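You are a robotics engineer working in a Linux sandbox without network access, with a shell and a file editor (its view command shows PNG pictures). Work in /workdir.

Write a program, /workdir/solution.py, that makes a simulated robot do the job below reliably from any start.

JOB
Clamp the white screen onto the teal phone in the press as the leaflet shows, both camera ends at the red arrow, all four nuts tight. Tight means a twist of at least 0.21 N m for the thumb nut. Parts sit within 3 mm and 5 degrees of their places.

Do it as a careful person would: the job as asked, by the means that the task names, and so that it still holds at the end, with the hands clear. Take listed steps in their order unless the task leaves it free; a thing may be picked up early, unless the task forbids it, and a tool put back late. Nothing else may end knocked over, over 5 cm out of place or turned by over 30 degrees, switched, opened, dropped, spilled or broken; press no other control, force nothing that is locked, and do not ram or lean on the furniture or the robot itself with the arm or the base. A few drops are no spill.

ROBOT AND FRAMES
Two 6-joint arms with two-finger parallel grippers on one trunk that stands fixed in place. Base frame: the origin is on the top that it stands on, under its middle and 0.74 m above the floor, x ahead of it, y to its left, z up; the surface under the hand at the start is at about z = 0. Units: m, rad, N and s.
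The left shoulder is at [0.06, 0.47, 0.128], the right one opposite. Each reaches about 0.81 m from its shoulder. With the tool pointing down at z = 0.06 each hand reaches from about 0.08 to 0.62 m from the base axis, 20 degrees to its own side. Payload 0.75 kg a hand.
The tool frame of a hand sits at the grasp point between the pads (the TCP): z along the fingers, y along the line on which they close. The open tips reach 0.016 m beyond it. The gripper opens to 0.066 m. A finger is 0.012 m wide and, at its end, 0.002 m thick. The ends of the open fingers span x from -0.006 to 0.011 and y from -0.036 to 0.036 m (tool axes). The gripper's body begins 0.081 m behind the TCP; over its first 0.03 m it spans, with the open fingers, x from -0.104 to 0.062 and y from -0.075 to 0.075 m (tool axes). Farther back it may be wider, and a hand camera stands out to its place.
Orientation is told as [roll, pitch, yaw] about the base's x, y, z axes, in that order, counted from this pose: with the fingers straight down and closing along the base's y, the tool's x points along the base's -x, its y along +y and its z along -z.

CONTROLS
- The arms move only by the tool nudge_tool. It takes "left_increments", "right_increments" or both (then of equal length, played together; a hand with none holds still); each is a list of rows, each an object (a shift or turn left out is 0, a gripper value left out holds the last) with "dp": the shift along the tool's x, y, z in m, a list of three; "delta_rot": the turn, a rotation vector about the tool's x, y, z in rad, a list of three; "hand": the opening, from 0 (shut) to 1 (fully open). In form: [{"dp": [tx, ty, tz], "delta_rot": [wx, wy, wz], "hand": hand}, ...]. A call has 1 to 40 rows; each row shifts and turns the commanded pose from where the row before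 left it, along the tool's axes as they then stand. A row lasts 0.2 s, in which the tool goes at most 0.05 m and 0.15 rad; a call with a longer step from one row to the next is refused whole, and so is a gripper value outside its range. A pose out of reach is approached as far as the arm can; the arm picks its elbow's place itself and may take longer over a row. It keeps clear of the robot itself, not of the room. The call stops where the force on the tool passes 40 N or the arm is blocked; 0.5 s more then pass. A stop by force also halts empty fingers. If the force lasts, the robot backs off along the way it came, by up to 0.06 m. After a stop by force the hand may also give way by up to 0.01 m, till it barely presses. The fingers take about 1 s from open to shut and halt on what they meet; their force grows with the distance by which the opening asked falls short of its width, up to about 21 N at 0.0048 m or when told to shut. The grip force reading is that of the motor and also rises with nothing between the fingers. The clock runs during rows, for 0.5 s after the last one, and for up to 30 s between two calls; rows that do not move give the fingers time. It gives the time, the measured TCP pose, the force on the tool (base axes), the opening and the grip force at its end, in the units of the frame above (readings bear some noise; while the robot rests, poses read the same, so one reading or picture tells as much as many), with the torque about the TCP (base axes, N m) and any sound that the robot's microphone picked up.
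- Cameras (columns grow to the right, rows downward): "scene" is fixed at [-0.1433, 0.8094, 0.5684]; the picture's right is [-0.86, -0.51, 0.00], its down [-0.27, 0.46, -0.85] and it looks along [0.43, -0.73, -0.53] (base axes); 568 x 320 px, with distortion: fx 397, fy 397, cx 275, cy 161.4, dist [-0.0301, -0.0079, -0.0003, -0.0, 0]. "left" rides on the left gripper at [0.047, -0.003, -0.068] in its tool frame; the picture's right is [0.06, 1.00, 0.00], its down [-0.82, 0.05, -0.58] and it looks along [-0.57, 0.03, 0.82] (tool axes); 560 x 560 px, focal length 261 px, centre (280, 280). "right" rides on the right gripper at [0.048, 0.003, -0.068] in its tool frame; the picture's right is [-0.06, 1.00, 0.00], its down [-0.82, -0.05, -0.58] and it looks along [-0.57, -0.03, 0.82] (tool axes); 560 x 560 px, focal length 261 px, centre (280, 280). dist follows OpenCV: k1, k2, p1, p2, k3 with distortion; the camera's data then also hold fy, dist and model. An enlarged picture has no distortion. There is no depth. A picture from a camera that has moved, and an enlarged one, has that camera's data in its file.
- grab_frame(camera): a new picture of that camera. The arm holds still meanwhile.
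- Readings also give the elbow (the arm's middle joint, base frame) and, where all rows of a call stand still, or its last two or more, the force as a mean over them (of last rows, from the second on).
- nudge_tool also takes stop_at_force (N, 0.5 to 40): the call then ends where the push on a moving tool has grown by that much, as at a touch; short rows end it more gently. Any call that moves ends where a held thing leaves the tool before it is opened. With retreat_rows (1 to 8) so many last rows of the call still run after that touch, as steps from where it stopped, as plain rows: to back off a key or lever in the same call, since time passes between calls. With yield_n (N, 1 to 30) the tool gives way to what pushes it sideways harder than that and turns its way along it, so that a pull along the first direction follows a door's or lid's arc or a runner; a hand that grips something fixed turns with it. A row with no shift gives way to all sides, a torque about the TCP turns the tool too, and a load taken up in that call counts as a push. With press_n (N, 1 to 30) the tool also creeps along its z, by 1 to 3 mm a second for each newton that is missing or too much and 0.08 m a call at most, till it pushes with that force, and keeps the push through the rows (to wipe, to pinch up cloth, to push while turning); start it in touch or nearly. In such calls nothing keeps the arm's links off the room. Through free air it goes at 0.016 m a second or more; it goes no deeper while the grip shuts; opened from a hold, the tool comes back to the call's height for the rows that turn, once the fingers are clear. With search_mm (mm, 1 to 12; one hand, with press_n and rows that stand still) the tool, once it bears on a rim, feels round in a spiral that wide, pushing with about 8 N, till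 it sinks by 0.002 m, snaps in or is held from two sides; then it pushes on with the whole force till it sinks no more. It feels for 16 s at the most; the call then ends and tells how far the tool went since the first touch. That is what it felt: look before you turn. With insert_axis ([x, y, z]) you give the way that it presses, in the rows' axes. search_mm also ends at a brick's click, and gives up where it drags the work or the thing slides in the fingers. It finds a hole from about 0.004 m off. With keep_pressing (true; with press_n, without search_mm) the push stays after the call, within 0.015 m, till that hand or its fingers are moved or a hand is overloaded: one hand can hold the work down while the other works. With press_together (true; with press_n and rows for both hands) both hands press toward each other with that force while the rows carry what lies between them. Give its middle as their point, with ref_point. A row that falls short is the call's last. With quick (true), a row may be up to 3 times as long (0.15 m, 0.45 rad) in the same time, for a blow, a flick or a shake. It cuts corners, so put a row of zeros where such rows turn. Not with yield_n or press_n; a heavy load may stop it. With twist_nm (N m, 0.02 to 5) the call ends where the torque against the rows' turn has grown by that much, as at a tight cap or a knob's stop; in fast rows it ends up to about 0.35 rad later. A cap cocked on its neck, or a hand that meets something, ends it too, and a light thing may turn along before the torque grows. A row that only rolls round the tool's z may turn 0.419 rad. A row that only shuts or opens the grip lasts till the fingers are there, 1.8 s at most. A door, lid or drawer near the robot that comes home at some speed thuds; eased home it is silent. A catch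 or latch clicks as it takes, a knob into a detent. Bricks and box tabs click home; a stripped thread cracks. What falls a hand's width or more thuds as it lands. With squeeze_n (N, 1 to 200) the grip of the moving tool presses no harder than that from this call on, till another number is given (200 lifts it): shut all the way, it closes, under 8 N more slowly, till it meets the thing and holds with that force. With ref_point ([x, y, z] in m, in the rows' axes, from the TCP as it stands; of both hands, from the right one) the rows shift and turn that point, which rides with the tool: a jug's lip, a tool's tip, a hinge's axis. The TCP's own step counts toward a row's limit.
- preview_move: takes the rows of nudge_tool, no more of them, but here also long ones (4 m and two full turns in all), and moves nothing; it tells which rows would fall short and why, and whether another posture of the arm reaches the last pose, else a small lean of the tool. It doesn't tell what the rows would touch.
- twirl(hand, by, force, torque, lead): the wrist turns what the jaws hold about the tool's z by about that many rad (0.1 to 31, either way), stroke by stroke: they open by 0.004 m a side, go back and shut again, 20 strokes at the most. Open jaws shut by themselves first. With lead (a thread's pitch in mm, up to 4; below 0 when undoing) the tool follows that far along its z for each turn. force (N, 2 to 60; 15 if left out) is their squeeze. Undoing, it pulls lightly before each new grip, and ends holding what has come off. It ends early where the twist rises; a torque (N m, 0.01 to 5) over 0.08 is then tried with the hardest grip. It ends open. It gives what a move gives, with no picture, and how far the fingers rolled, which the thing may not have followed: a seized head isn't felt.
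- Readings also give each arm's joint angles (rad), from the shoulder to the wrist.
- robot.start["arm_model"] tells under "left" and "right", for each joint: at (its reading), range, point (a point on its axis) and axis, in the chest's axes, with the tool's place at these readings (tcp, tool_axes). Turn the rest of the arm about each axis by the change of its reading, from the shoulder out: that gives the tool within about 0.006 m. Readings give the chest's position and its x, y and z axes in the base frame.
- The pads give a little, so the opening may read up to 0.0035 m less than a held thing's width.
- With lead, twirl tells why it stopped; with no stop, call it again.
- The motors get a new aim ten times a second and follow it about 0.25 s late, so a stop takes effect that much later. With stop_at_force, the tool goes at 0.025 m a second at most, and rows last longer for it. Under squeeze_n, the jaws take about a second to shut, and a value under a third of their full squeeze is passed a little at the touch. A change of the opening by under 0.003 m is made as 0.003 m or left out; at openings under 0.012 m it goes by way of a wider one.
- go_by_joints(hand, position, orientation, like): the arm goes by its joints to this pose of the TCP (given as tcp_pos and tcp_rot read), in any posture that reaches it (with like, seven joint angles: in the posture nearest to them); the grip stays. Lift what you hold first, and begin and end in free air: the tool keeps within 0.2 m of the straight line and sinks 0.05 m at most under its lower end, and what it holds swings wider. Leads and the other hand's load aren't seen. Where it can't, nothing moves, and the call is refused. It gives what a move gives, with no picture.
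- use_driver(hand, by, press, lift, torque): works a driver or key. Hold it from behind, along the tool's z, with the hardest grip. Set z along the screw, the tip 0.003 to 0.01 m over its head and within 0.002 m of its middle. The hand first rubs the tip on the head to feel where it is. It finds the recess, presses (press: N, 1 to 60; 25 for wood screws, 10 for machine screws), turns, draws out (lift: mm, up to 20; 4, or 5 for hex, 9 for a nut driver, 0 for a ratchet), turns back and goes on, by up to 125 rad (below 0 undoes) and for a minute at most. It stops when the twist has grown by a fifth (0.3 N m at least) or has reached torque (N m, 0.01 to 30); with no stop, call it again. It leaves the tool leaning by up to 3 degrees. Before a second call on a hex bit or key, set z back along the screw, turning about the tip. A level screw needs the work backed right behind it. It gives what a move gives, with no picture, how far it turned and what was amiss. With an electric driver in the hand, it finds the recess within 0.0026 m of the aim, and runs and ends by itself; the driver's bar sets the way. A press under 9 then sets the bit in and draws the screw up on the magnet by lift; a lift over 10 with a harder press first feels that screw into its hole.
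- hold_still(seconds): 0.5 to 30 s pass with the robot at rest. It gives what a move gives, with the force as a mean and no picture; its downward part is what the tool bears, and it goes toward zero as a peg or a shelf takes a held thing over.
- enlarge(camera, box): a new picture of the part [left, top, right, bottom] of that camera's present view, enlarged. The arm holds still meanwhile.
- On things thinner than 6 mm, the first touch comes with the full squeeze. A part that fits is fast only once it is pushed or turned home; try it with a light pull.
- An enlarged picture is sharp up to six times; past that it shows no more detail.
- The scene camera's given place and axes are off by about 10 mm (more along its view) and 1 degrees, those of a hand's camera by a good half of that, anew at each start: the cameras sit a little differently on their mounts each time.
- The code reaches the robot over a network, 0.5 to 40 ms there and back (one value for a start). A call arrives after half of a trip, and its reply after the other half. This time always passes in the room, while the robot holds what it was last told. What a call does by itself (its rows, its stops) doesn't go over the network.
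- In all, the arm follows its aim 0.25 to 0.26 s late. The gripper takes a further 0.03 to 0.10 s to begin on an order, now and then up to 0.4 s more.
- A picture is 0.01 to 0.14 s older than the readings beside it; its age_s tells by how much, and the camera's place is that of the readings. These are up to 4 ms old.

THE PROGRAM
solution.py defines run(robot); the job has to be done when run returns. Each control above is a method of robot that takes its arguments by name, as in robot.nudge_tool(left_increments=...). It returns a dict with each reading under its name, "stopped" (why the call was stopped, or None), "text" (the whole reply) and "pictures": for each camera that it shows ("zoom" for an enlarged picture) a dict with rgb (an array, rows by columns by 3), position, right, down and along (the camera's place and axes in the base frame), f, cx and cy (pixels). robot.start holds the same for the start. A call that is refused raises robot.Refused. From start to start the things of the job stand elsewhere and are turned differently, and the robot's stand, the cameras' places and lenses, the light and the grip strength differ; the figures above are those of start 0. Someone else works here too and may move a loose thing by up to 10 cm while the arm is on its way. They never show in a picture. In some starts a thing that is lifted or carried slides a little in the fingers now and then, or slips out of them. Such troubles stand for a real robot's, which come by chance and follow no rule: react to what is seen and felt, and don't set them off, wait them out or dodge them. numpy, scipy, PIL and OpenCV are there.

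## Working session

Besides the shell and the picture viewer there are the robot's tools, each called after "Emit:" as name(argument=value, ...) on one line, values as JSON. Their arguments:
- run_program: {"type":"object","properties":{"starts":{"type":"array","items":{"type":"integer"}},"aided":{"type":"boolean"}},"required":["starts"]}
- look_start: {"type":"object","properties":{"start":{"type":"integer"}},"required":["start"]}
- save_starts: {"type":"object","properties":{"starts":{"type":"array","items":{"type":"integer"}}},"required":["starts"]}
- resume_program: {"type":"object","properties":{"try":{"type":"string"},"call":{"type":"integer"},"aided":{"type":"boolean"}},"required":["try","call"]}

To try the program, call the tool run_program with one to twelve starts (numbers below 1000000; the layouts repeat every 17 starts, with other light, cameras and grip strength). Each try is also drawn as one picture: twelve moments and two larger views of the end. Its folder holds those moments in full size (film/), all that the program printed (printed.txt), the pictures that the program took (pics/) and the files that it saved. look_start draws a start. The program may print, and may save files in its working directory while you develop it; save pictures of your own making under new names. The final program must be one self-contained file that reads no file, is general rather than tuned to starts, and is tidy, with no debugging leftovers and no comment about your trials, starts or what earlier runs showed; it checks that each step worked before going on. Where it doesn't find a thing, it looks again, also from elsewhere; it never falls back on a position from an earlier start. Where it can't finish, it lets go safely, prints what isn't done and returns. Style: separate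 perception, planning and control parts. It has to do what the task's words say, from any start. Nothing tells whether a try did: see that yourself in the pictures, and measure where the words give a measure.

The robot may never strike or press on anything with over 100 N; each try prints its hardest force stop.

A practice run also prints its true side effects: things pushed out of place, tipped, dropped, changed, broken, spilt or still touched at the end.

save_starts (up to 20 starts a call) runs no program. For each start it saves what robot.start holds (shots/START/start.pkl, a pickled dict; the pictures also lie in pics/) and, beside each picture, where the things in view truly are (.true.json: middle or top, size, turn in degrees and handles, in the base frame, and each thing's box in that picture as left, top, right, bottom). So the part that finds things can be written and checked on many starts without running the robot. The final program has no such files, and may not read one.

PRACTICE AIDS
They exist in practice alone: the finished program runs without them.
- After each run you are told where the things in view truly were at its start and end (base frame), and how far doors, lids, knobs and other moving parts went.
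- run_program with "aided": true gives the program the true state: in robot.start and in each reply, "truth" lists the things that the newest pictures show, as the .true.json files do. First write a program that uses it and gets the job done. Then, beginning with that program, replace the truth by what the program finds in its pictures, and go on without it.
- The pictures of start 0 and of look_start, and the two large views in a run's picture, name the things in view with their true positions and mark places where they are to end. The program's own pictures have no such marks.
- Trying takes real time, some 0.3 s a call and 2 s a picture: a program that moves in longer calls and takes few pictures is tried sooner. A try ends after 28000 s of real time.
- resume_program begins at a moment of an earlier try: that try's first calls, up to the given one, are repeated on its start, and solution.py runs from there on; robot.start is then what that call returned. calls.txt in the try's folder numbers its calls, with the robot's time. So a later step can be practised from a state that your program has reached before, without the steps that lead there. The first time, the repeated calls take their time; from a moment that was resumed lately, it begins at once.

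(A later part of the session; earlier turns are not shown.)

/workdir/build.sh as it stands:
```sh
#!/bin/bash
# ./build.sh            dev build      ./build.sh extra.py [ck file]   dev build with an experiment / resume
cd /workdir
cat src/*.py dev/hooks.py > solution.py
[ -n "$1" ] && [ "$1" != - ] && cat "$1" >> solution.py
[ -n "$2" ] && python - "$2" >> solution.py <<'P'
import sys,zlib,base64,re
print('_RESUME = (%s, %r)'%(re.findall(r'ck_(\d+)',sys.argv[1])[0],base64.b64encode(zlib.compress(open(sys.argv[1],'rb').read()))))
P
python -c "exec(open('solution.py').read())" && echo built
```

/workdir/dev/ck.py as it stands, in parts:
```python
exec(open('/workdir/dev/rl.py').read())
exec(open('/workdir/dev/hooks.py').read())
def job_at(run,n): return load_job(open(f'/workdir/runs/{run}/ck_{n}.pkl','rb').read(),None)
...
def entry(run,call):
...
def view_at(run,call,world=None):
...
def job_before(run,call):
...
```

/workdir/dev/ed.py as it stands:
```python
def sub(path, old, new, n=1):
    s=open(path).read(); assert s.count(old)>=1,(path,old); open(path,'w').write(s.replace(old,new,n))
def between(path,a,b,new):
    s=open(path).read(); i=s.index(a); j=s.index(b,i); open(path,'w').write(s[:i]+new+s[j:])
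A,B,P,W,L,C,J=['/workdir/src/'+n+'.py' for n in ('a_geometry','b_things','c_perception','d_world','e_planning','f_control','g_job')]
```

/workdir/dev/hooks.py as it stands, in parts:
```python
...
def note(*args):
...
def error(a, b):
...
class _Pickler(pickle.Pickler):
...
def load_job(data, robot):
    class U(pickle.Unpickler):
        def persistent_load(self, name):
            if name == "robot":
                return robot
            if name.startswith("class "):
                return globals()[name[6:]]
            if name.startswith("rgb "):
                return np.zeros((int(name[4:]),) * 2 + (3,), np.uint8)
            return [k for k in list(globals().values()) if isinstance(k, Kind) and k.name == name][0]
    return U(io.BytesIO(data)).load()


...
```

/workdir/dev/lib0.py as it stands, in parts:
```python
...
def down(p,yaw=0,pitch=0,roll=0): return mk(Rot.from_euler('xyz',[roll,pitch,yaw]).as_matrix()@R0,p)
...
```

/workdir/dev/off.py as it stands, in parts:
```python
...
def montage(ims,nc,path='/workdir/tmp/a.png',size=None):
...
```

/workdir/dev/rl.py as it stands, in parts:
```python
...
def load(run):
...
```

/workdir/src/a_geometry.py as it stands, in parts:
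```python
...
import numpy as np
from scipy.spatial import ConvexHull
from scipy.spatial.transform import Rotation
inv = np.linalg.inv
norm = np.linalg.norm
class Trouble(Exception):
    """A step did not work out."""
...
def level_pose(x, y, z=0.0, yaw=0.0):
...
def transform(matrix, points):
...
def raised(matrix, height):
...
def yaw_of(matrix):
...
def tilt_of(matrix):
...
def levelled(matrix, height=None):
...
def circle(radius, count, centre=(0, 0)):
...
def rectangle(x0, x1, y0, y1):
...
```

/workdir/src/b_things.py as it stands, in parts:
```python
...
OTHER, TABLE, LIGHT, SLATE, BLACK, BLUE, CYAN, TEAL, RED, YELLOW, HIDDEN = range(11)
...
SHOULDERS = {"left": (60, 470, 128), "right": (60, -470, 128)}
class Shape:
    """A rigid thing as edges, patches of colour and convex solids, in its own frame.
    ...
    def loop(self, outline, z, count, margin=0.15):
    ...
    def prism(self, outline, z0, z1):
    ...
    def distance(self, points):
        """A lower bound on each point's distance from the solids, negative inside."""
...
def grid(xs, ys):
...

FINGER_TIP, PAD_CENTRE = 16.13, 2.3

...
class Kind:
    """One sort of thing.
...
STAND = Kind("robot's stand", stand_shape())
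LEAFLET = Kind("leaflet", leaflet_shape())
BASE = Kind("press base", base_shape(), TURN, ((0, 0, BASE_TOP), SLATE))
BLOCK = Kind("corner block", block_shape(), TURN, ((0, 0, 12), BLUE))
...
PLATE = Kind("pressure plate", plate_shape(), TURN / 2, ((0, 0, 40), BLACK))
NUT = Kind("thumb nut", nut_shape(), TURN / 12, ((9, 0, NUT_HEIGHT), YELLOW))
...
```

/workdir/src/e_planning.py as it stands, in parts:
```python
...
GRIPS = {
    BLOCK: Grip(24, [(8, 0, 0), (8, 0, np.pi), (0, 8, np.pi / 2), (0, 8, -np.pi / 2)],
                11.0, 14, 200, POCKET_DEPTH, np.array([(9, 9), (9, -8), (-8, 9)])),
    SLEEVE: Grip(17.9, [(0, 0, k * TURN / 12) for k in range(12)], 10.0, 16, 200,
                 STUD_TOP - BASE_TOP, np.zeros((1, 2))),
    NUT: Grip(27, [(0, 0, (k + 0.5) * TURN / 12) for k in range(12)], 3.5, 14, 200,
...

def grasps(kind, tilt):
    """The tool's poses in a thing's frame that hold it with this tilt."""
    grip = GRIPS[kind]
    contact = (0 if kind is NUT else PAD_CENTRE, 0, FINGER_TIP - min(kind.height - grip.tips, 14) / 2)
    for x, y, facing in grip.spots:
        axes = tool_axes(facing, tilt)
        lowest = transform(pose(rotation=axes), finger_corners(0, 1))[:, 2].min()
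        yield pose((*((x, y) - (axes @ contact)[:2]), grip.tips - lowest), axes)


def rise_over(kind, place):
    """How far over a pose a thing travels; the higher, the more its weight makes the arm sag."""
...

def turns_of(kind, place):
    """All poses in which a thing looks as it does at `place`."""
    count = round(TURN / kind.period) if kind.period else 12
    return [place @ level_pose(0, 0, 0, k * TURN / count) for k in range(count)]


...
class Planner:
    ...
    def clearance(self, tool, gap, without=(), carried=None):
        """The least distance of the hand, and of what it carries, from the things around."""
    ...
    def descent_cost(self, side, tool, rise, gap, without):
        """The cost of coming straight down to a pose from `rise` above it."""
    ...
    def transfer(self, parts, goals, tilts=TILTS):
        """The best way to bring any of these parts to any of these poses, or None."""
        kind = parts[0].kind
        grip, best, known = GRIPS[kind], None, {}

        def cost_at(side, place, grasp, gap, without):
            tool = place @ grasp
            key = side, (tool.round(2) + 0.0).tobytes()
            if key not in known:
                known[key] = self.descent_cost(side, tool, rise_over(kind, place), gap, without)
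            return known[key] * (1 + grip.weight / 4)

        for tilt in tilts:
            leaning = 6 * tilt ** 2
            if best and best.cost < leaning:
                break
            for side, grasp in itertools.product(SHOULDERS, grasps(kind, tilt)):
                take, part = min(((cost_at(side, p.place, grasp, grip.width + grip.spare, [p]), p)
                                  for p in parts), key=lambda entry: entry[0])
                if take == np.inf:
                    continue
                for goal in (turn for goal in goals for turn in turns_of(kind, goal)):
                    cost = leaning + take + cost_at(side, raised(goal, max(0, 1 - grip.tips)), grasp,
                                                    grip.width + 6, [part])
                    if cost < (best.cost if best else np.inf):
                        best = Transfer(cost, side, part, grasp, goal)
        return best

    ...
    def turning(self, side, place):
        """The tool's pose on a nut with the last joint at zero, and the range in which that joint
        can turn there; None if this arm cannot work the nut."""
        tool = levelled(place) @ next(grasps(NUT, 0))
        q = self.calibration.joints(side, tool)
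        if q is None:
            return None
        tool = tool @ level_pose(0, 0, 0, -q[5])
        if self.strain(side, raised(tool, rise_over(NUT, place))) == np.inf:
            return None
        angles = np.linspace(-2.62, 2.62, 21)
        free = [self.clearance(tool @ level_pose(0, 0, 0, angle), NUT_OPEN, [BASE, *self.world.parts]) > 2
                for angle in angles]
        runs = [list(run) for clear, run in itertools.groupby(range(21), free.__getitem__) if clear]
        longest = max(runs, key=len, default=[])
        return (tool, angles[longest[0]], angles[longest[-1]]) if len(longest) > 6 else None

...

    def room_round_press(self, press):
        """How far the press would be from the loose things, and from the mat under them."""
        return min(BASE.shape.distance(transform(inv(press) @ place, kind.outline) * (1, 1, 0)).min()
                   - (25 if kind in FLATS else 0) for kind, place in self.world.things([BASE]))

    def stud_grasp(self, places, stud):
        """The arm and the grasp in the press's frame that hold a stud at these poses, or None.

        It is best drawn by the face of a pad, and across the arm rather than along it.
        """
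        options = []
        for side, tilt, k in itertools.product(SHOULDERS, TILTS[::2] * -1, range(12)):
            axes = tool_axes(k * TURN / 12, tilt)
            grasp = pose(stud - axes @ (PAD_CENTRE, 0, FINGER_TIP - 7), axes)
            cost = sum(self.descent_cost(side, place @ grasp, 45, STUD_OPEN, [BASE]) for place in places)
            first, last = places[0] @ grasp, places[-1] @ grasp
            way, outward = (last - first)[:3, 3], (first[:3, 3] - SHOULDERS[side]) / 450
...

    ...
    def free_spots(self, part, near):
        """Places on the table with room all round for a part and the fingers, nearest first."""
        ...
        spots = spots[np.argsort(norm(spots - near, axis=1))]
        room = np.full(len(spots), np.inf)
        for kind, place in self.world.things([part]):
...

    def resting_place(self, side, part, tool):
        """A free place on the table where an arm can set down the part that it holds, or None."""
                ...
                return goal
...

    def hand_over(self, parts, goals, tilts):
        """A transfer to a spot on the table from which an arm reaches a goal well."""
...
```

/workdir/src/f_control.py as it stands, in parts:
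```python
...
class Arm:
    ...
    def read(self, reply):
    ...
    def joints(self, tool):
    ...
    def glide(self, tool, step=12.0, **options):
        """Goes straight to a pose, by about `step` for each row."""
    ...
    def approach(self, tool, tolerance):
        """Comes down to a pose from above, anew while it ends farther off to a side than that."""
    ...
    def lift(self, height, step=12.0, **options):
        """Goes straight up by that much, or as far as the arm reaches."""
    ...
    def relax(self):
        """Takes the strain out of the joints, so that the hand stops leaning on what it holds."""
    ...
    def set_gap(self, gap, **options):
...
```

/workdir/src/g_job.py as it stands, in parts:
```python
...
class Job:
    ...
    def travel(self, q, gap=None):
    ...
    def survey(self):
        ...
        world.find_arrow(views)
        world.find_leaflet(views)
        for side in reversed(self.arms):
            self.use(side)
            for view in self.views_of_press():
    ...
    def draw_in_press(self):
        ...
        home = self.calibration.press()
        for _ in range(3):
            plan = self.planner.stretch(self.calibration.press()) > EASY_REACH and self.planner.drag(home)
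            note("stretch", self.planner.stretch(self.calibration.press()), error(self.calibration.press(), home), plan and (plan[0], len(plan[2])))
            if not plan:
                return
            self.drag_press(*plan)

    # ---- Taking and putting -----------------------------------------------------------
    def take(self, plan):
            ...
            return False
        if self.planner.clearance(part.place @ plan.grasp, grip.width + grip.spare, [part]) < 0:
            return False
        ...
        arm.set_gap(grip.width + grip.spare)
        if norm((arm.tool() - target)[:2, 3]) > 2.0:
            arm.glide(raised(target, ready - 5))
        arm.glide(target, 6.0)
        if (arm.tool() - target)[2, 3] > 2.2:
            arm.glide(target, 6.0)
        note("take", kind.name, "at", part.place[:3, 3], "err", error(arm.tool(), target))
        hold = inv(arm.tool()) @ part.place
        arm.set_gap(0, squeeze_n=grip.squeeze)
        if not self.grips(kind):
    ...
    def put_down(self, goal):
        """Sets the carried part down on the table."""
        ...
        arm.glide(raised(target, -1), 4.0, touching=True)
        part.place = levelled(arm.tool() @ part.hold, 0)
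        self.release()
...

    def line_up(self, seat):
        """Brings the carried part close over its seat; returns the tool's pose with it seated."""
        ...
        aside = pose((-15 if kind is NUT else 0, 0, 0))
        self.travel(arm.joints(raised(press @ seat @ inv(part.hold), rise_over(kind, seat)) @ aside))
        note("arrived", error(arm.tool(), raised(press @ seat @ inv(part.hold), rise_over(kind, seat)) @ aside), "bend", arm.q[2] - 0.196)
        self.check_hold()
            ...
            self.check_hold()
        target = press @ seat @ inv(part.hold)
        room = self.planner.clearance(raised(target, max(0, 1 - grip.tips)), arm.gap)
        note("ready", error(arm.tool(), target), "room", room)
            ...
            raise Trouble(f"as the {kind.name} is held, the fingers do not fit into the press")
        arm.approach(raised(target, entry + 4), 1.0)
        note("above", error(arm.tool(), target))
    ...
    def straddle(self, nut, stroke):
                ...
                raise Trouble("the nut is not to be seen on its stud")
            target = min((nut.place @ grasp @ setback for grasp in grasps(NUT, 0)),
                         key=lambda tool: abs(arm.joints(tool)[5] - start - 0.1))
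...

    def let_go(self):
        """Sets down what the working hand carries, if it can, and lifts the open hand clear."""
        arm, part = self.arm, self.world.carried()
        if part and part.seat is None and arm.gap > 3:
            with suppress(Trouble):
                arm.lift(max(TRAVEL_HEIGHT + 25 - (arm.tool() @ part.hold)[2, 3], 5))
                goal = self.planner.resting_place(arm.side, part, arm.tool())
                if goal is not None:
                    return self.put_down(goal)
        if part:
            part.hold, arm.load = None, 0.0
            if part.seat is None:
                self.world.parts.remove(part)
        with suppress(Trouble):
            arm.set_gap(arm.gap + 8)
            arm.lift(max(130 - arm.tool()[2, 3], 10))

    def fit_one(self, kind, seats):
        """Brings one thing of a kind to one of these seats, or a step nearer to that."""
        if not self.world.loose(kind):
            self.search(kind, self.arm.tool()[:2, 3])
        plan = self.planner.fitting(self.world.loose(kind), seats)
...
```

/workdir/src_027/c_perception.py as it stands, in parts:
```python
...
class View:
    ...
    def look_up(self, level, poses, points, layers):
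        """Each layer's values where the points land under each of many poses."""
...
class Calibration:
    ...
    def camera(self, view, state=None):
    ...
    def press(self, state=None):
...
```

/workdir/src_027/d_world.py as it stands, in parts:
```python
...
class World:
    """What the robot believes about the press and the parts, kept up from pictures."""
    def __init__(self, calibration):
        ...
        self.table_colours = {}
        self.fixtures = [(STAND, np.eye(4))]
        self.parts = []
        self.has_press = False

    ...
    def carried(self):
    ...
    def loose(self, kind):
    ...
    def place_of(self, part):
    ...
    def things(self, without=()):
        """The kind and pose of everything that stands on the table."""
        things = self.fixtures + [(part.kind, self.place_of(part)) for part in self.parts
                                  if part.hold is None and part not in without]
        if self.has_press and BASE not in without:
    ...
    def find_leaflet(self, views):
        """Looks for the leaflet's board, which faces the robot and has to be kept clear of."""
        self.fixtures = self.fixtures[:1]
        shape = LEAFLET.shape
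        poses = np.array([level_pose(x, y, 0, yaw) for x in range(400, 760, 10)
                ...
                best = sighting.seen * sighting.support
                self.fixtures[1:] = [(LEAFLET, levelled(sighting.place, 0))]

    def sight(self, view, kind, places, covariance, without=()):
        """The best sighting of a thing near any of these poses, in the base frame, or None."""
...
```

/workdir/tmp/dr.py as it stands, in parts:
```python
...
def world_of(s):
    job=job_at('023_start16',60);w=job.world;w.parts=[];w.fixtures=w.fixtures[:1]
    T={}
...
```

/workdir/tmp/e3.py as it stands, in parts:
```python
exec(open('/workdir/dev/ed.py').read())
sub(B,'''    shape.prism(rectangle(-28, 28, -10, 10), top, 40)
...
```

View /workdir/tmp/a.png

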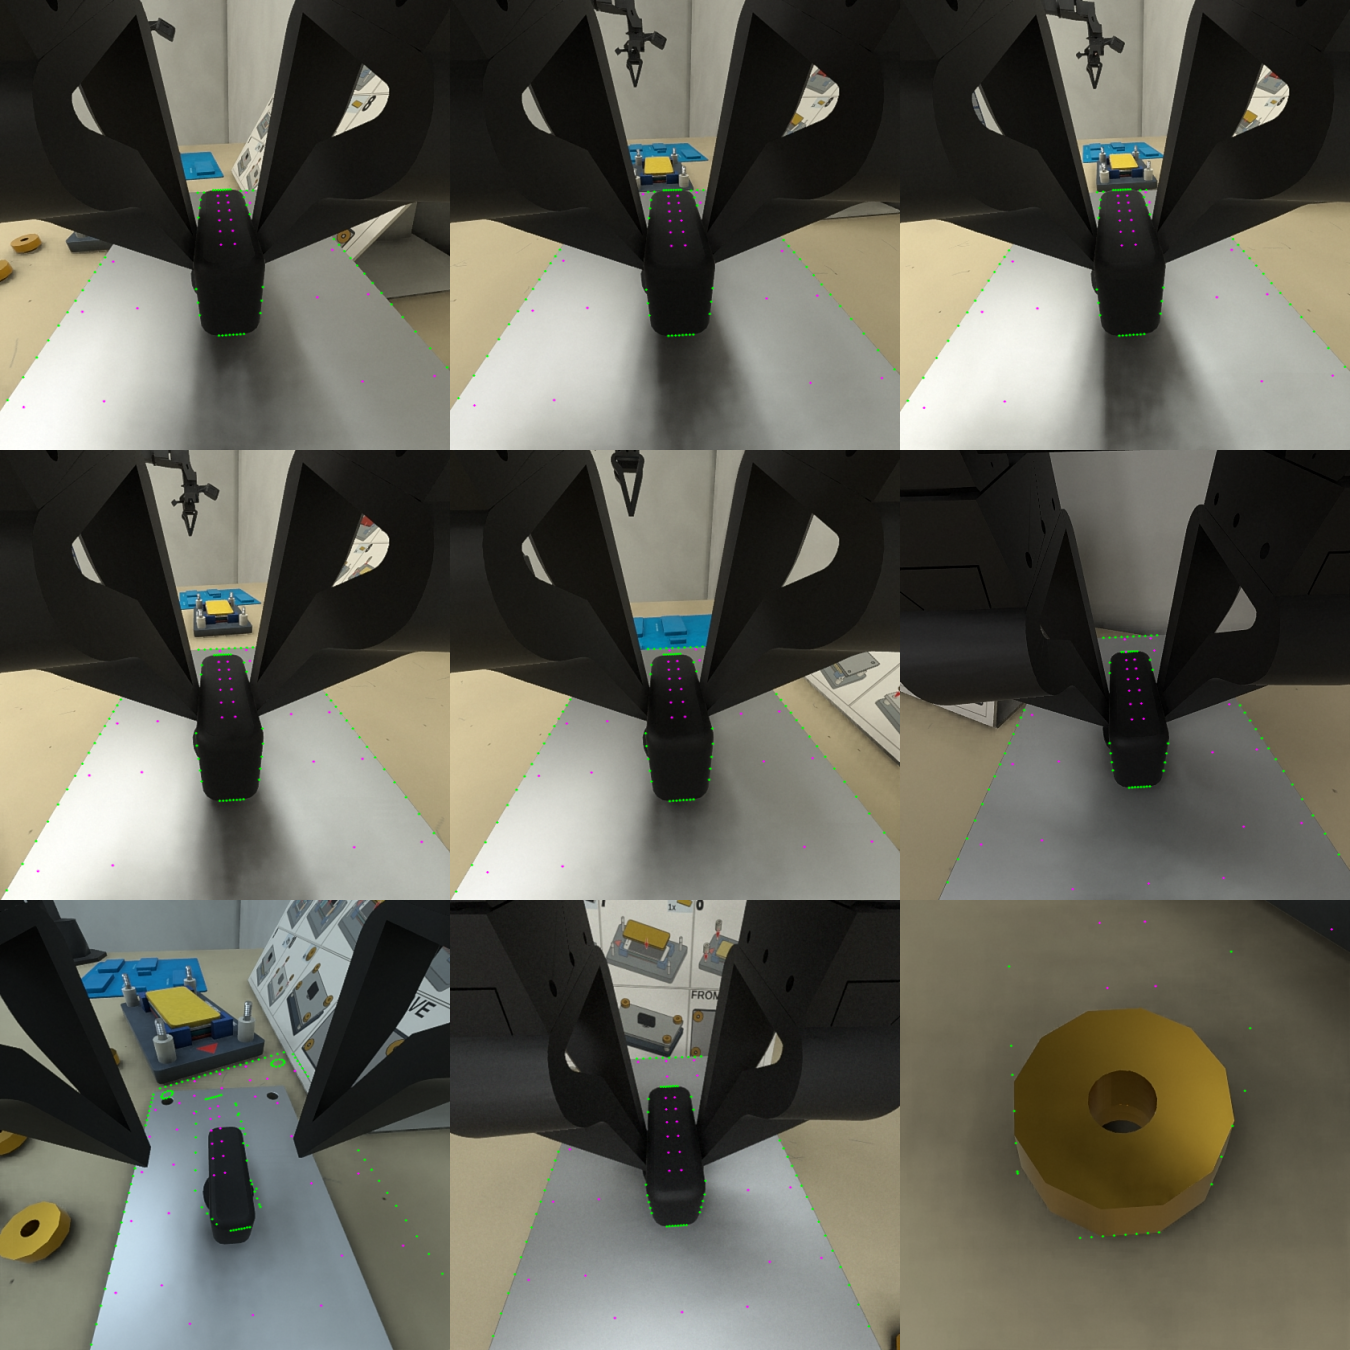

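```bash
cd /workdir; python tmp/v.py 028_start12 4 330 781 789 1091 1094 1097 1100 1156 1159 1162 1165 1168 1178; python tmp/p.py 028_start12 left 1150 1178;python tmp/p.py 028_start12 right 1150 1178
```

```text
1153 12 [539.4 567.  148. ] tilt [-0.4 -0.3] yaw -169 bend 0.96 gap 65.9 [-16.7, -4.1, -4.8] (array([350.,  42.]), -91.0)
1156 12 [304.3 492.  221.3] tilt [-0.2 -0.4] yaw -175 bend 1.77 gap 65.9 [10.2, 1.9, 4.9] (array([350.,  42.]), -91.0)
1167 2 [301.6 491.1 221. ] tilt [-0.4 -0.4] yaw -175 bend 1.78 gap 65.9 [2.5, 0.5, -0.7] (array([350.,  42.]), -91.0)
1168 2 [301.3 490.9 231.3] tilt [-0.7 -0.4] yaw -175 bend 1.74 gap 65.9 [-3.5, -0.2, -8.3] (array([350.,  42.]), -91.0)
1169 2 [301.6 491.  232.9] tilt [-0.3 -0.4] yaw -175 bend 1.74 gap 65.9 [-0.1, 0.0, -3.7] (array([350.,  42.]), -91.0)
1170 2 [301.7 491.  242.6] tilt [-0.2 -0.5] yaw -175 bend 1.71 gap 65.9 [-8.2, -2.5, -7.3] (array([350.,  42.]), -91.0)
1171 2 [302.6 491.3 244.3] tilt [-0.1 -0.5] yaw -175 bend 1.70 gap 65.9 [-5.5, -2.0, -4.1] (array([350.,  42.]), -91.0)
1172 2 [301.8 491.3 253.3] tilt [-0.3 -0.5] yaw -175 bend 1.67 gap 65.9 [-7.3, -0.9, -8.9] (array([350.,  42.]), -91.0)
1173 2 [302.7 491.4 254.3] tilt [-0.  -0.5] yaw -175 bend 1.67 gap 65.9 [-4.3, -0.6, -4.6] (array([350.,  42.]), -91.0)
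1174 2 [302.3 491.2 262.7] tilt [-0.  -0.5] yaw -175 bend 1.64 gap 65.9 [-7.0, -0.5, -8.4] (array([350.,  42.]), -91.0)
1175 4 [306.5 492.5 219.7] tilt [ 0.  -0.5] yaw -175 bend 1.77 gap 65.9 [0.2, -1.0, 6.0] (array([350.,  42.]), -91.0)
1152 16 [ 309.  -490.   219.3] tilt [-0.1  2.4] yaw 177 bend 1.78 gap 65.9 [10.7, -0.1, 2.7] (array([350.,  42.]), -91.0)
1157 20 [ 215.9 -251.3  156. ] tilt [ 0.6 -1. ] yaw -125 bend 1.90 gap 65.9 [1.4, 0.2, 6.0] (array([350.,  42.]), -91.0)
1160 7 [ 374.7 -247.6  156.4] tilt [-0.7 -0.2] yaw -144 bend 1.47 gap 65.9 [-10.0, -7.5, -5.3] (array([350.,  42.]), -91.0)
1163 18 [  65.1 -249.2  156.6] tilt [ 1. -0.] yaw -90 bend 2.04 gap 65.9 [1.3, 10.6, 4.4] (array([350.,  42.]), -91.0)
1166 30 [ 306.8 -491.3  216.5] tilt [-1.2  2.1] yaw 177 bend 1.78 gap 65.9 [-6.9, 2.5, -6.9] (array([350.,  42.]), -91.0)
1176 2 [ 308.5 -492.   218.2] tilt [-1.   2.1] yaw 177 bend 1.77 gap 65.9 [-1.7, 0.5, -1.2] (array([350.,  42.]), -91.0)
1177 2 [ 307.9 -491.9  227.8] tilt [-1.3  2.3] yaw 177 bend 1.74 gap 65.9 [-9.1, 0.1, -6.9] (array([350.,  42.]), -91.0)
1178 3 [ 309.9 -491.4  219.4] tilt [-0.2  1.3] yaw 177 bend 1.77 gap 65.9 [10.6, -1.1, 5.3] (array([350.,  42.]), -91.0)
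```

View /workdir/tmp/a.png

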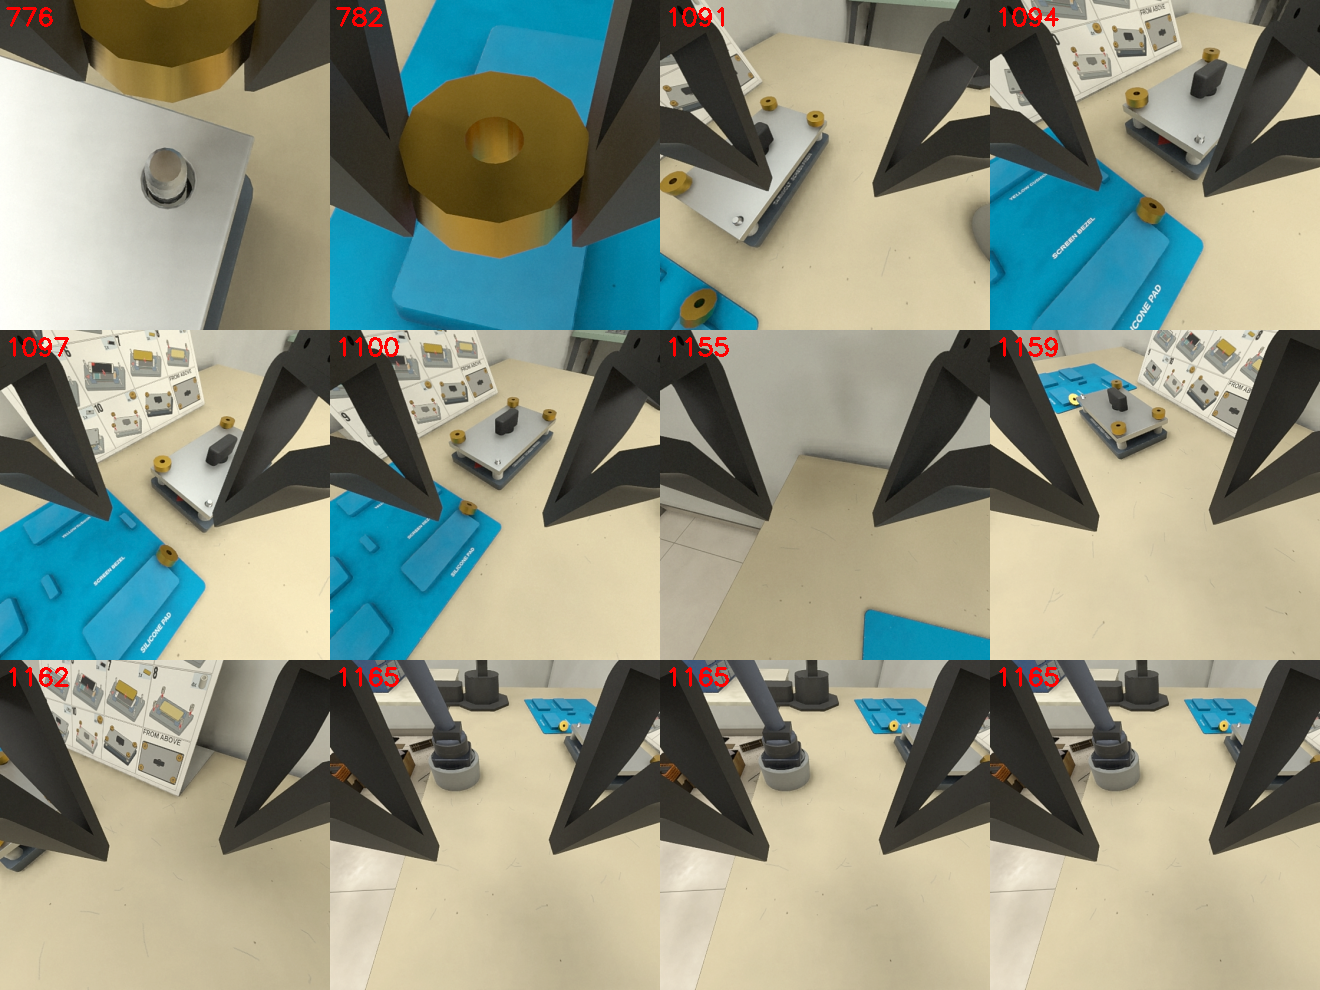

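```bash
cd /workdir; cat > tmp/e4.py <<'E'
exec(open('/workdir/dev/ed.py').read())
sub(W,'''        self.parts = []
''','''        self.mat = np.zeros((0, 3))
        self.parts = []
''')
sub(W,'''    def sight(self, view, kind, places''','''    def find_mat(self, views):
        """Notes the points of the table that the mat under the phone's parts covers."""
        spots = np.c_[grid(range(0, 700, 10), range(-640, 641, 10)), np.full(70 * 129, 4.0)]
        votes = sum(view.look_up(0, inv(self.calibration.camera(view))[None], spots, [2 + CYAN])[0, 0] > 0.7
                    for view in views)
        self.mat = spots[votes > 1]

    def sight(self, view, kind, places''')
sub(J,'''        world.find_leaflet(views)
        for kind in (PLATE''','''        world.find_leaflet(views)
        world.find_mat(views)
        for kind in (PLATE''')
between(L,'    def room_round_press','    def stud_grasp','''    def room_round_press(self, press):
        """How far the press at this pose would be from the other things and from the mat."""
        points = np.vstack([self.world.mat, *(transform(place, kind.outline)
                                              for kind, place in self.world.things([BASE]))])
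        return BASE.shape.distance(transform(inv(press), points) * (1, 1, 0)).min()

''')
between(L,'        room = np.full(len(spots), np.inf)','    def resting_place','''        points = np.c_[spots, np.ones(len(spots))]
        room = KDTree(self.world.mat).query(points)[0] - 8
        for kind, place in self.world.things([part]):
            room = np.minimum(room, kind.shape.distance(transform(inv(levelled(place, 0)), points)))
        return spots[room > part.kind.radius + 22]

''')
sub(A,'import ConvexHull','import ConvexHull, KDTree')
between(L,'def grasps(kind, tilt):','    for x, y, facing in grip.spots','''def grasps(kind, tilt, ahead=PAD_CENTRE):
    """The tool's poses in a thing's frame that hold it with this tilt, `ahead` of the hand's axis."""
    grip = GRIPS[kind]
    contact = (ahead, 0, FINGER_TIP - min(kind.height - grip.tips, 14) / 2)
''')
sub(L,'itertools.product(SHOULDERS, grasps(kind, tilt)):','itertools.product(SHOULDERS, grasps(kind, tilt, 1.2 if kind is NUT else PAD_CENTRE)):')
sub(L,'next(grasps(NUT, 0))','next(grasps(NUT, 0, 0))')
sub(J,'grasps(NUT, 0)),','grasps(NUT, 0, 0)),')
# take: finer for nuts
sub(J,'''        if norm((arm.tool() - target)[:2, 3]) > 2.0:
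            arm.glide(raised(target, ready - 5))
        arm.glide(target, 6.0)
        if (arm.tool() - target)[2, 3] > 2.2:
            arm.glide(target, 6.0)
''','''        if norm((arm.tool() - target)[:2, 3]) > 2.0:
            arm.glide(raised(target, ready - 5))
        for _ in range(3):
            arm.glide(target, 6.0)
            miss = (inv(target) @ arm.tool())[:3, 3]
            if miss[2] > -2.2 and (kind is not NUT or abs(miss[0]) < 1.2):
                break
''')
sub(J,'''        for _ in range(3):
            target = self.line_up(seat)
            if norm(nut.hold[:2, 3]) > 2.8 or tilt_of(nut.hold) < np.pi - 0.06:
                raise Trouble("the nut sits askew in the fingers")
            arm.glide(raised(target, GRIPS[NUT].entry - 5), 3.0, touching=True)
            note("down", error(arm.tool(), target))
''','''        for _ in range(3):
            target = self.line_up(seat)
            arm.glide(raised(target, GRIPS[NUT].entry - 5), 3.0, touching=True)
            note("down", error(arm.tool(), target))
            if (arm.tool() - target)[2, 3] > GRIPS[NUT].entry + 5:
                raise Trouble("something is in the nut's way")
''')
sub(J,'''        self.travel(arm.joints(raised(press @ seat @ inv(part.hold), rise_over(kind, seat)) @ aside))
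''','''        self.check_fit(seat)
        self.travel(arm.joints(raised(press @ seat @ inv(part.hold), rise_over(kind, seat)) @ aside))
''')
between(J,'''        target = press @ seat @ inv(part.hold)
        room =''','''        arm.approach(raised(target, entry + 4)''','''        self.check_fit(seat)
        target = press @ seat @ inv(part.hold)
        note("ready", error(arm.tool(), target), part.hold[:3, 3])
''')
sub(J,'''    def line_up(self, seat):''','''    def check_fit(self, seat):
        """Makes sure that the carried part can go into its seat as it is held."""
        part = self.world.carried()
        tool = self.calibration.press() @ seat @ inv(part.hold)
        if self.planner.clearance(raised(tool, max(0, 1 - GRIPS[part.kind].tips)), self.arm.gap) < -1.5:
            raise Trouble(f"as the {part.kind.name} is held, the fingers do not fit into the press")
        if part.kind is NUT and (norm(part.hold[:2, 3]) > 2.8 or tilt_of(part.hold) < np.pi - 0.06):
            raise Trouble("the nut sits askew in the fingers")

    def line_up(self, seat):''')
between(J,'    def let_go(self):','    def fit_one','''    def let_go(self):
        """Sets down what the working hand carries, if it can, and lifts the open hand clear."""
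        arm, world, part = self.arm, self.world, self.world.carried()
        for _ in range(3):
            if world.carried() and part.seat is None and arm.gap > 3:
                with suppress(Trouble):
                    place = arm.tool() @ part.hold
                    arm.lift(max(rise_over(part.kind, np.eye(4)) + 15 - place[2, 3], 5), 6.0)
                    goal = self.planner.resting_place(arm.side, part, arm.tool())
                    if goal is not None:
                        return self.put_down(goal)
        if world.carried():
            part.place, part.hold, arm.load = arm.tool() @ part.hold, None, 0.0
            if part.seat is None and arm.gap < 3:
                world.parts.remove(part)
        with suppress(Trouble):
            arm.relax()
            arm.set_gap(arm.gap + 8)
            arm.lift(max(130 - arm.tool()[2, 3], 10))

''')
E
python tmp/e4.py; cat >> dev/hooks.py <<'E'
World.mat = np.zeros((0, 3))
E
./build.sh; cat > tmp/m1.py <<'E'
exec(open('/workdir/dev/ck.py').read())
ims=[]
for run in ('027_start12','027_start0','027_start13','027_start16','027_start4','023_start3'):
    job=job_before(run,0);w=job.world;n=min(int(re.findall(r'ck_(\d+)',f)[0]) for f in glob.glob(f'/workdir/runs/{run}/ck_*.pkl'))
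    vs=[view_at(run,c,w) for c in range(1,n+1) if entry(run,c)[0]=='grab_frame']
    w.find_mat(vs);print(run,len(vs),len(w.mat),cv2.minAreaRect(w.mat[:,:2].astype('f4')),'room',job.planner.room_round_press(job.calibration.press()))
    im=np.full((440,440,3),230,'u1');f=lambda p:(int(220-p[1]/3),int(300-p[0]/3))
    for p in w.mat: cv2.circle(im,f(p),2,(0,200,255),-1)
    for k,T in w.things():
        for p in transform(T,k.outline): cv2.circle(im,f(p),0,(0,0,0),-1)
    for p in job.planner.free_spots(w.loose(NUT)[0],(0,0)): cv2.circle(im,f(p),1,(0,160,0),-1)
    for p in job.planner.free_spots(w.loose(PLATE)[0],(0,0)): cv2.circle(im,f(p),2,(255,0,0),-1)
    ims.append(im)
montage(ims,3)
E
python tmp/m1.py
```

```text
built
027_start12 20 456 ((370.0, 350.0), (300.0, 260.0), 90.0) room 26.959177115116518
027_start0 18 460 ((328.5479431152344, 341.20550537109375), (297.3048095703125, 264.8525085449219), 83.9909896850586) room 21.534099864471557
027_start13 18 472 ((310.0, 270.0), (300.0, 260.0), 90.0) room 21.497239794567406
027_start16 19 455 ((351.7568054199219, 400.54052734375), (294.2741394042969, 263.038330078125), 80.53767395019531) room 19.29355021493886
027_start4 19 439 ((299.0, 287.9999694824219), (262.4690246582031, 294.091796875), 18.434946060180664) room 20.14359841939512
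023_start3 22 447 ((344.932861328125, 267.9530029296875), (297.752197265625, 261.8365783691406), 79.99201965332031) room 16.309633971545054
```

View /workdir/tmp/a.png

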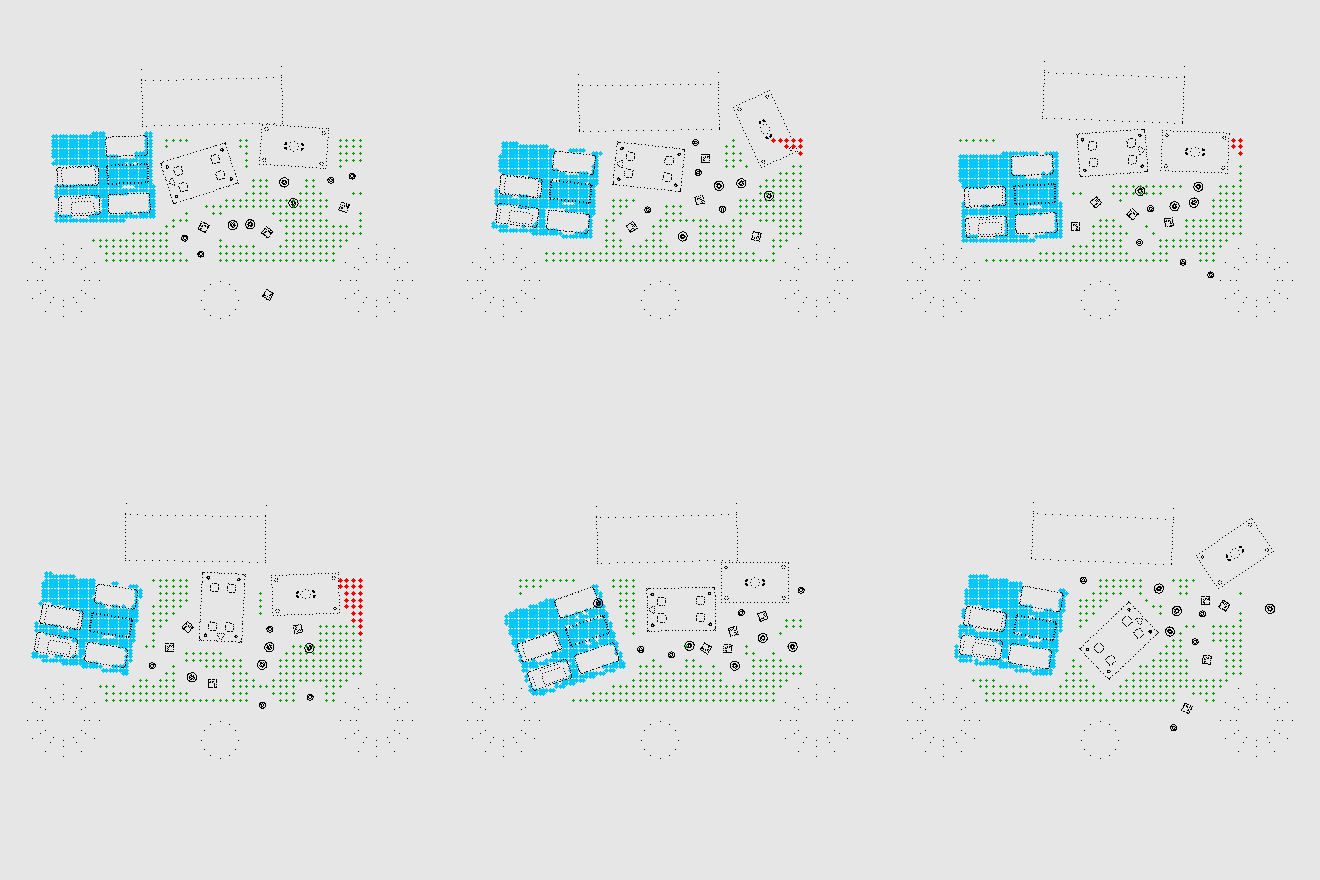

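```bash
cd /workdir; cat > tmp/e5.py <<'E'
exec(open('/workdir/dev/ed.py').read())
sub(W,'''        self.mat = np.zeros((0, 3))
''','')
between(W,'    def find_mat(self','    def sight(self','''    def find_mat(self, views):
        """Looks for the mat under the phone's parts, where nothing else should be set down."""
        spots = grid(range(0, 700, 10), range(-640, 641, 10))
        votes = sum(view.look_up(0, inv(self.calibration.camera(view))[None],
                                 np.c_[spots, np.full(len(spots), 4)], [2 + CYAN])[0, 0] > 0.7
                    for view in views)
        spots = spots[votes > 1]
        if len(spots) > 100:
            spots = spots[norm(spots - np.median(spots, axis=0), axis=1) < 240]
            middle, (length, width), angle = cv2.minAreaRect(spots.astype(np.float32))
            yaw = np.radians(angle if length > width else angle + 90)
            self.fixtures[MAT] = level_pose(*middle, 0, yaw)

''')
sub(W,'self.fixtures = [(STAND, np.eye(4))]','self.fixtures = {STAND: np.eye(4)}')
sub(W,'''        things = self.fixtures + [(part.kind, self.place_of(part)) for part in self.parts
                                  if part.hold is None and part not in without]''','''        things = [*self.fixtures.items(), *((part.kind, self.place_of(part)) for part in self.parts
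                                            if part.hold is None and part not in without)]''')
sub(W,'        self.fixtures = self.fixtures[:1]\n','        self.fixtures.pop(LEAFLET, None)\n')
sub(W,'self.fixtures[1:] = [(LEAFLET, levelled(sighting.place, 0))]','self.fixtures[LEAFLET] = levelled(sighting.place, 0)')
sub(B,'''FINGER_TIP, PAD_CENTRE''','''def mat_shape():
    shape = Shape()
    shape.prism(rectangle(-148, 148, -130, 130), 0, 1.5)
    shape.loop(rectangle(-148, 148, -130, 130), 0, 24, 0.02)
    return shape


FINGER_TIP, PAD_CENTRE''')
sub(B,'''BASE = Kind(''','''MAT = Kind("mat", mat_shape())
BASE = Kind(''')
between(L,'        """How far the press at this pose would be','    def stud_grasp','''        """How far the press at this pose would be from the other things."""
        return min(BASE.shape.distance(transform(inv(press) @ place, kind.outline) * (1, 1, 0)).min()
                   for kind, place in self.world.things([BASE]))

''')
between(L,'        points = np.c_[spots, np.ones(len(spots))]','    def hand_over','''        points = np.c_[spots, np.ones(len(spots))]
        room = np.min([kind.shape.distance(transform(inv(levelled(place, 0)), points))
                       for kind, place in self.world.things([part])], axis=0)
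        return spots[room > part.kind.radius + 22]

    def resting_place(self, side, part, tool):
        """Where an arm can set down the part that it holds: where it lay before, or in a free place."""
        kind, yaw = part.kind, yaw_of(tool @ part.hold)
        spots = self.free_spots(part, 0.7 * tool[:2, 3] + 0.3 * np.array(SHOULDERS[side][:2]))
        goals = [level_pose(*spot, 0, yaw) for spot in spots[:60:3]]
        if tilt_of(part.place) < 0.01 and abs(part.place[2, 3] - kind.rest) < 3:
            goals.insert(0, levelled(part.place, kind.rest))
        for goal in goals:
            if self.descent_cost(side, footed(kind, goal) @ inv(part.hold), rise_over(kind, goal),
                                 GRIPS[kind].width + 7, ()) < 3:
                return goal
        return None

''')
sub(A,'import ConvexHull, KDTree','import ConvexHull')
sub(L,'def turns_of(','''def footed(kind, place):
    """A pose, raised so that fingertips which reach below the thing just clear what it lies on."""
    return raised(place, max(0, 2 - GRIPS[kind].tips))


def turns_of(''')
sub(L,'            tool = place @ grasp\n','            tool = footed(kind, place) @ grasp\n')
sub(L,'''cost_at(side, raised(goal, max(0, 1 - grip.tips)), grasp,
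                                                    grip.width + 6, [part])''','cost_at(side, goal, grasp, grip.width + 6, [part])')
sub(J,'''        tool = self.calibration.press() @ seat @ inv(part.hold)
        if self.planner.clearance(raised(tool, max(0, 1 - GRIPS[part.kind].tips)), self.arm.gap) < -1.5:''','''        tool = footed(part.kind, self.calibration.press() @ seat) @ inv(part.hold)
        if self.planner.clearance(tool, self.arm.gap) < -1.0:''')
sub(J,'self.planner.clearance(part.place @ plan.grasp, grip.width + grip.spare, [part]) < 0','self.planner.clearance(footed(kind, part.place) @ plan.grasp, grip.width + grip.spare, [part]) < 0')
sub(J,'levelled(arm.tool() @ part.hold, 0)','levelled(arm.tool() @ part.hold, goal[2, 3])')
sub('/workdir/dev/hooks.py','World.mat = np.zeros((0, 3))\n','')
sub('/workdir/dev/hooks.py','    return U(io.BytesIO(data)).load()','''    job = U(io.BytesIO(data)).load()
    job.world.fixtures = dict(job.world.fixtures)
    return job''')
E
python tmp/e5.py; ./build.sh; sed -i 's/len(w.mat),cv2.minAreaRect(w.mat\[:,:2\].astype(.f4.))/error(w.fixtures[MAT],np.eye(4))/;/for p in w.mat/d' tmp/m1.py; python tmp/m1.py; sed -i 's/w.fixtures=w.fixtures\[:1\]/w.fixtures={STAND:np.eye(4)}/' tmp/dr.py; python tmp/pl.py 027_start0 | head -12
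```

```text
built
027_start12 20 [370. 350.   0.   0.   0.  90.] room 22.978391621037957
027_start0 18 [328.55 341.21   0.     0.     0.    83.99] room 21.53409986447157
027_start13 18 [310. 270.   0.   0.   0.  90.] room 21.49723979456752
027_start16 19 [351.76 400.54   0.     0.     0.    80.54] room 19.293550214938875
027_start4 19 [299.   288.     0.     0.     0.   108.43] room 20.143598419395147
023_start3 22 [344.93 267.95   0.     0.     0.    79.99] room 16.309633971545068
57 corner block left cost 0.15 tilt 0 seat [380.52  94.09] bend [1.47 1.1 ] 0.4s
88 corner block left cost 0.15 tilt 0 seat [380.44  93.88] bend [1.47 1.1 ] 0.3s
124 corner block right cost 1.13 tilt 18 seat [418.01 -27.96] bend [1.3  0.78] 0.4s
155 corner block right cost 0.12 tilt 0 table [200.   0.] bend [1.03 1.04] 0.9s
176 corner block left cost 0.09 tilt 0 seat [430.54  88.24] bend [1.13 0.84] 0.1s
209 silicone pad left cost 1.91 tilt 6 seat [399.3   32.75] bend [2.14 0.8 ] 4.2s
241 phone left cost 1.00 tilt 6 seat [399.17  32.58] bend [2.29 0.8 ] 0.1s
276 bezel left cost 0.92 tilt 6 seat [399.22  32.87] bend [1.89 0.8 ] 0.1s
309 screen left cost 0.98 tilt 6 seat [399.25  32.92] bend [2.02 0.8 ] 0.1s
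338 cushion left cost 0.93 tilt 6 seat [399.28  33.03] bend [1.57 0.8 ] 0.1s
367 sleeve left cost 0.00 tilt 0 seat [362.71 123.53] bend [1.13 1.26] 0.4s
398 sleeve right cost 0.00 tilt 0 seat [344.66 -47.29] bend [1.74 0.96] 0.2s
```

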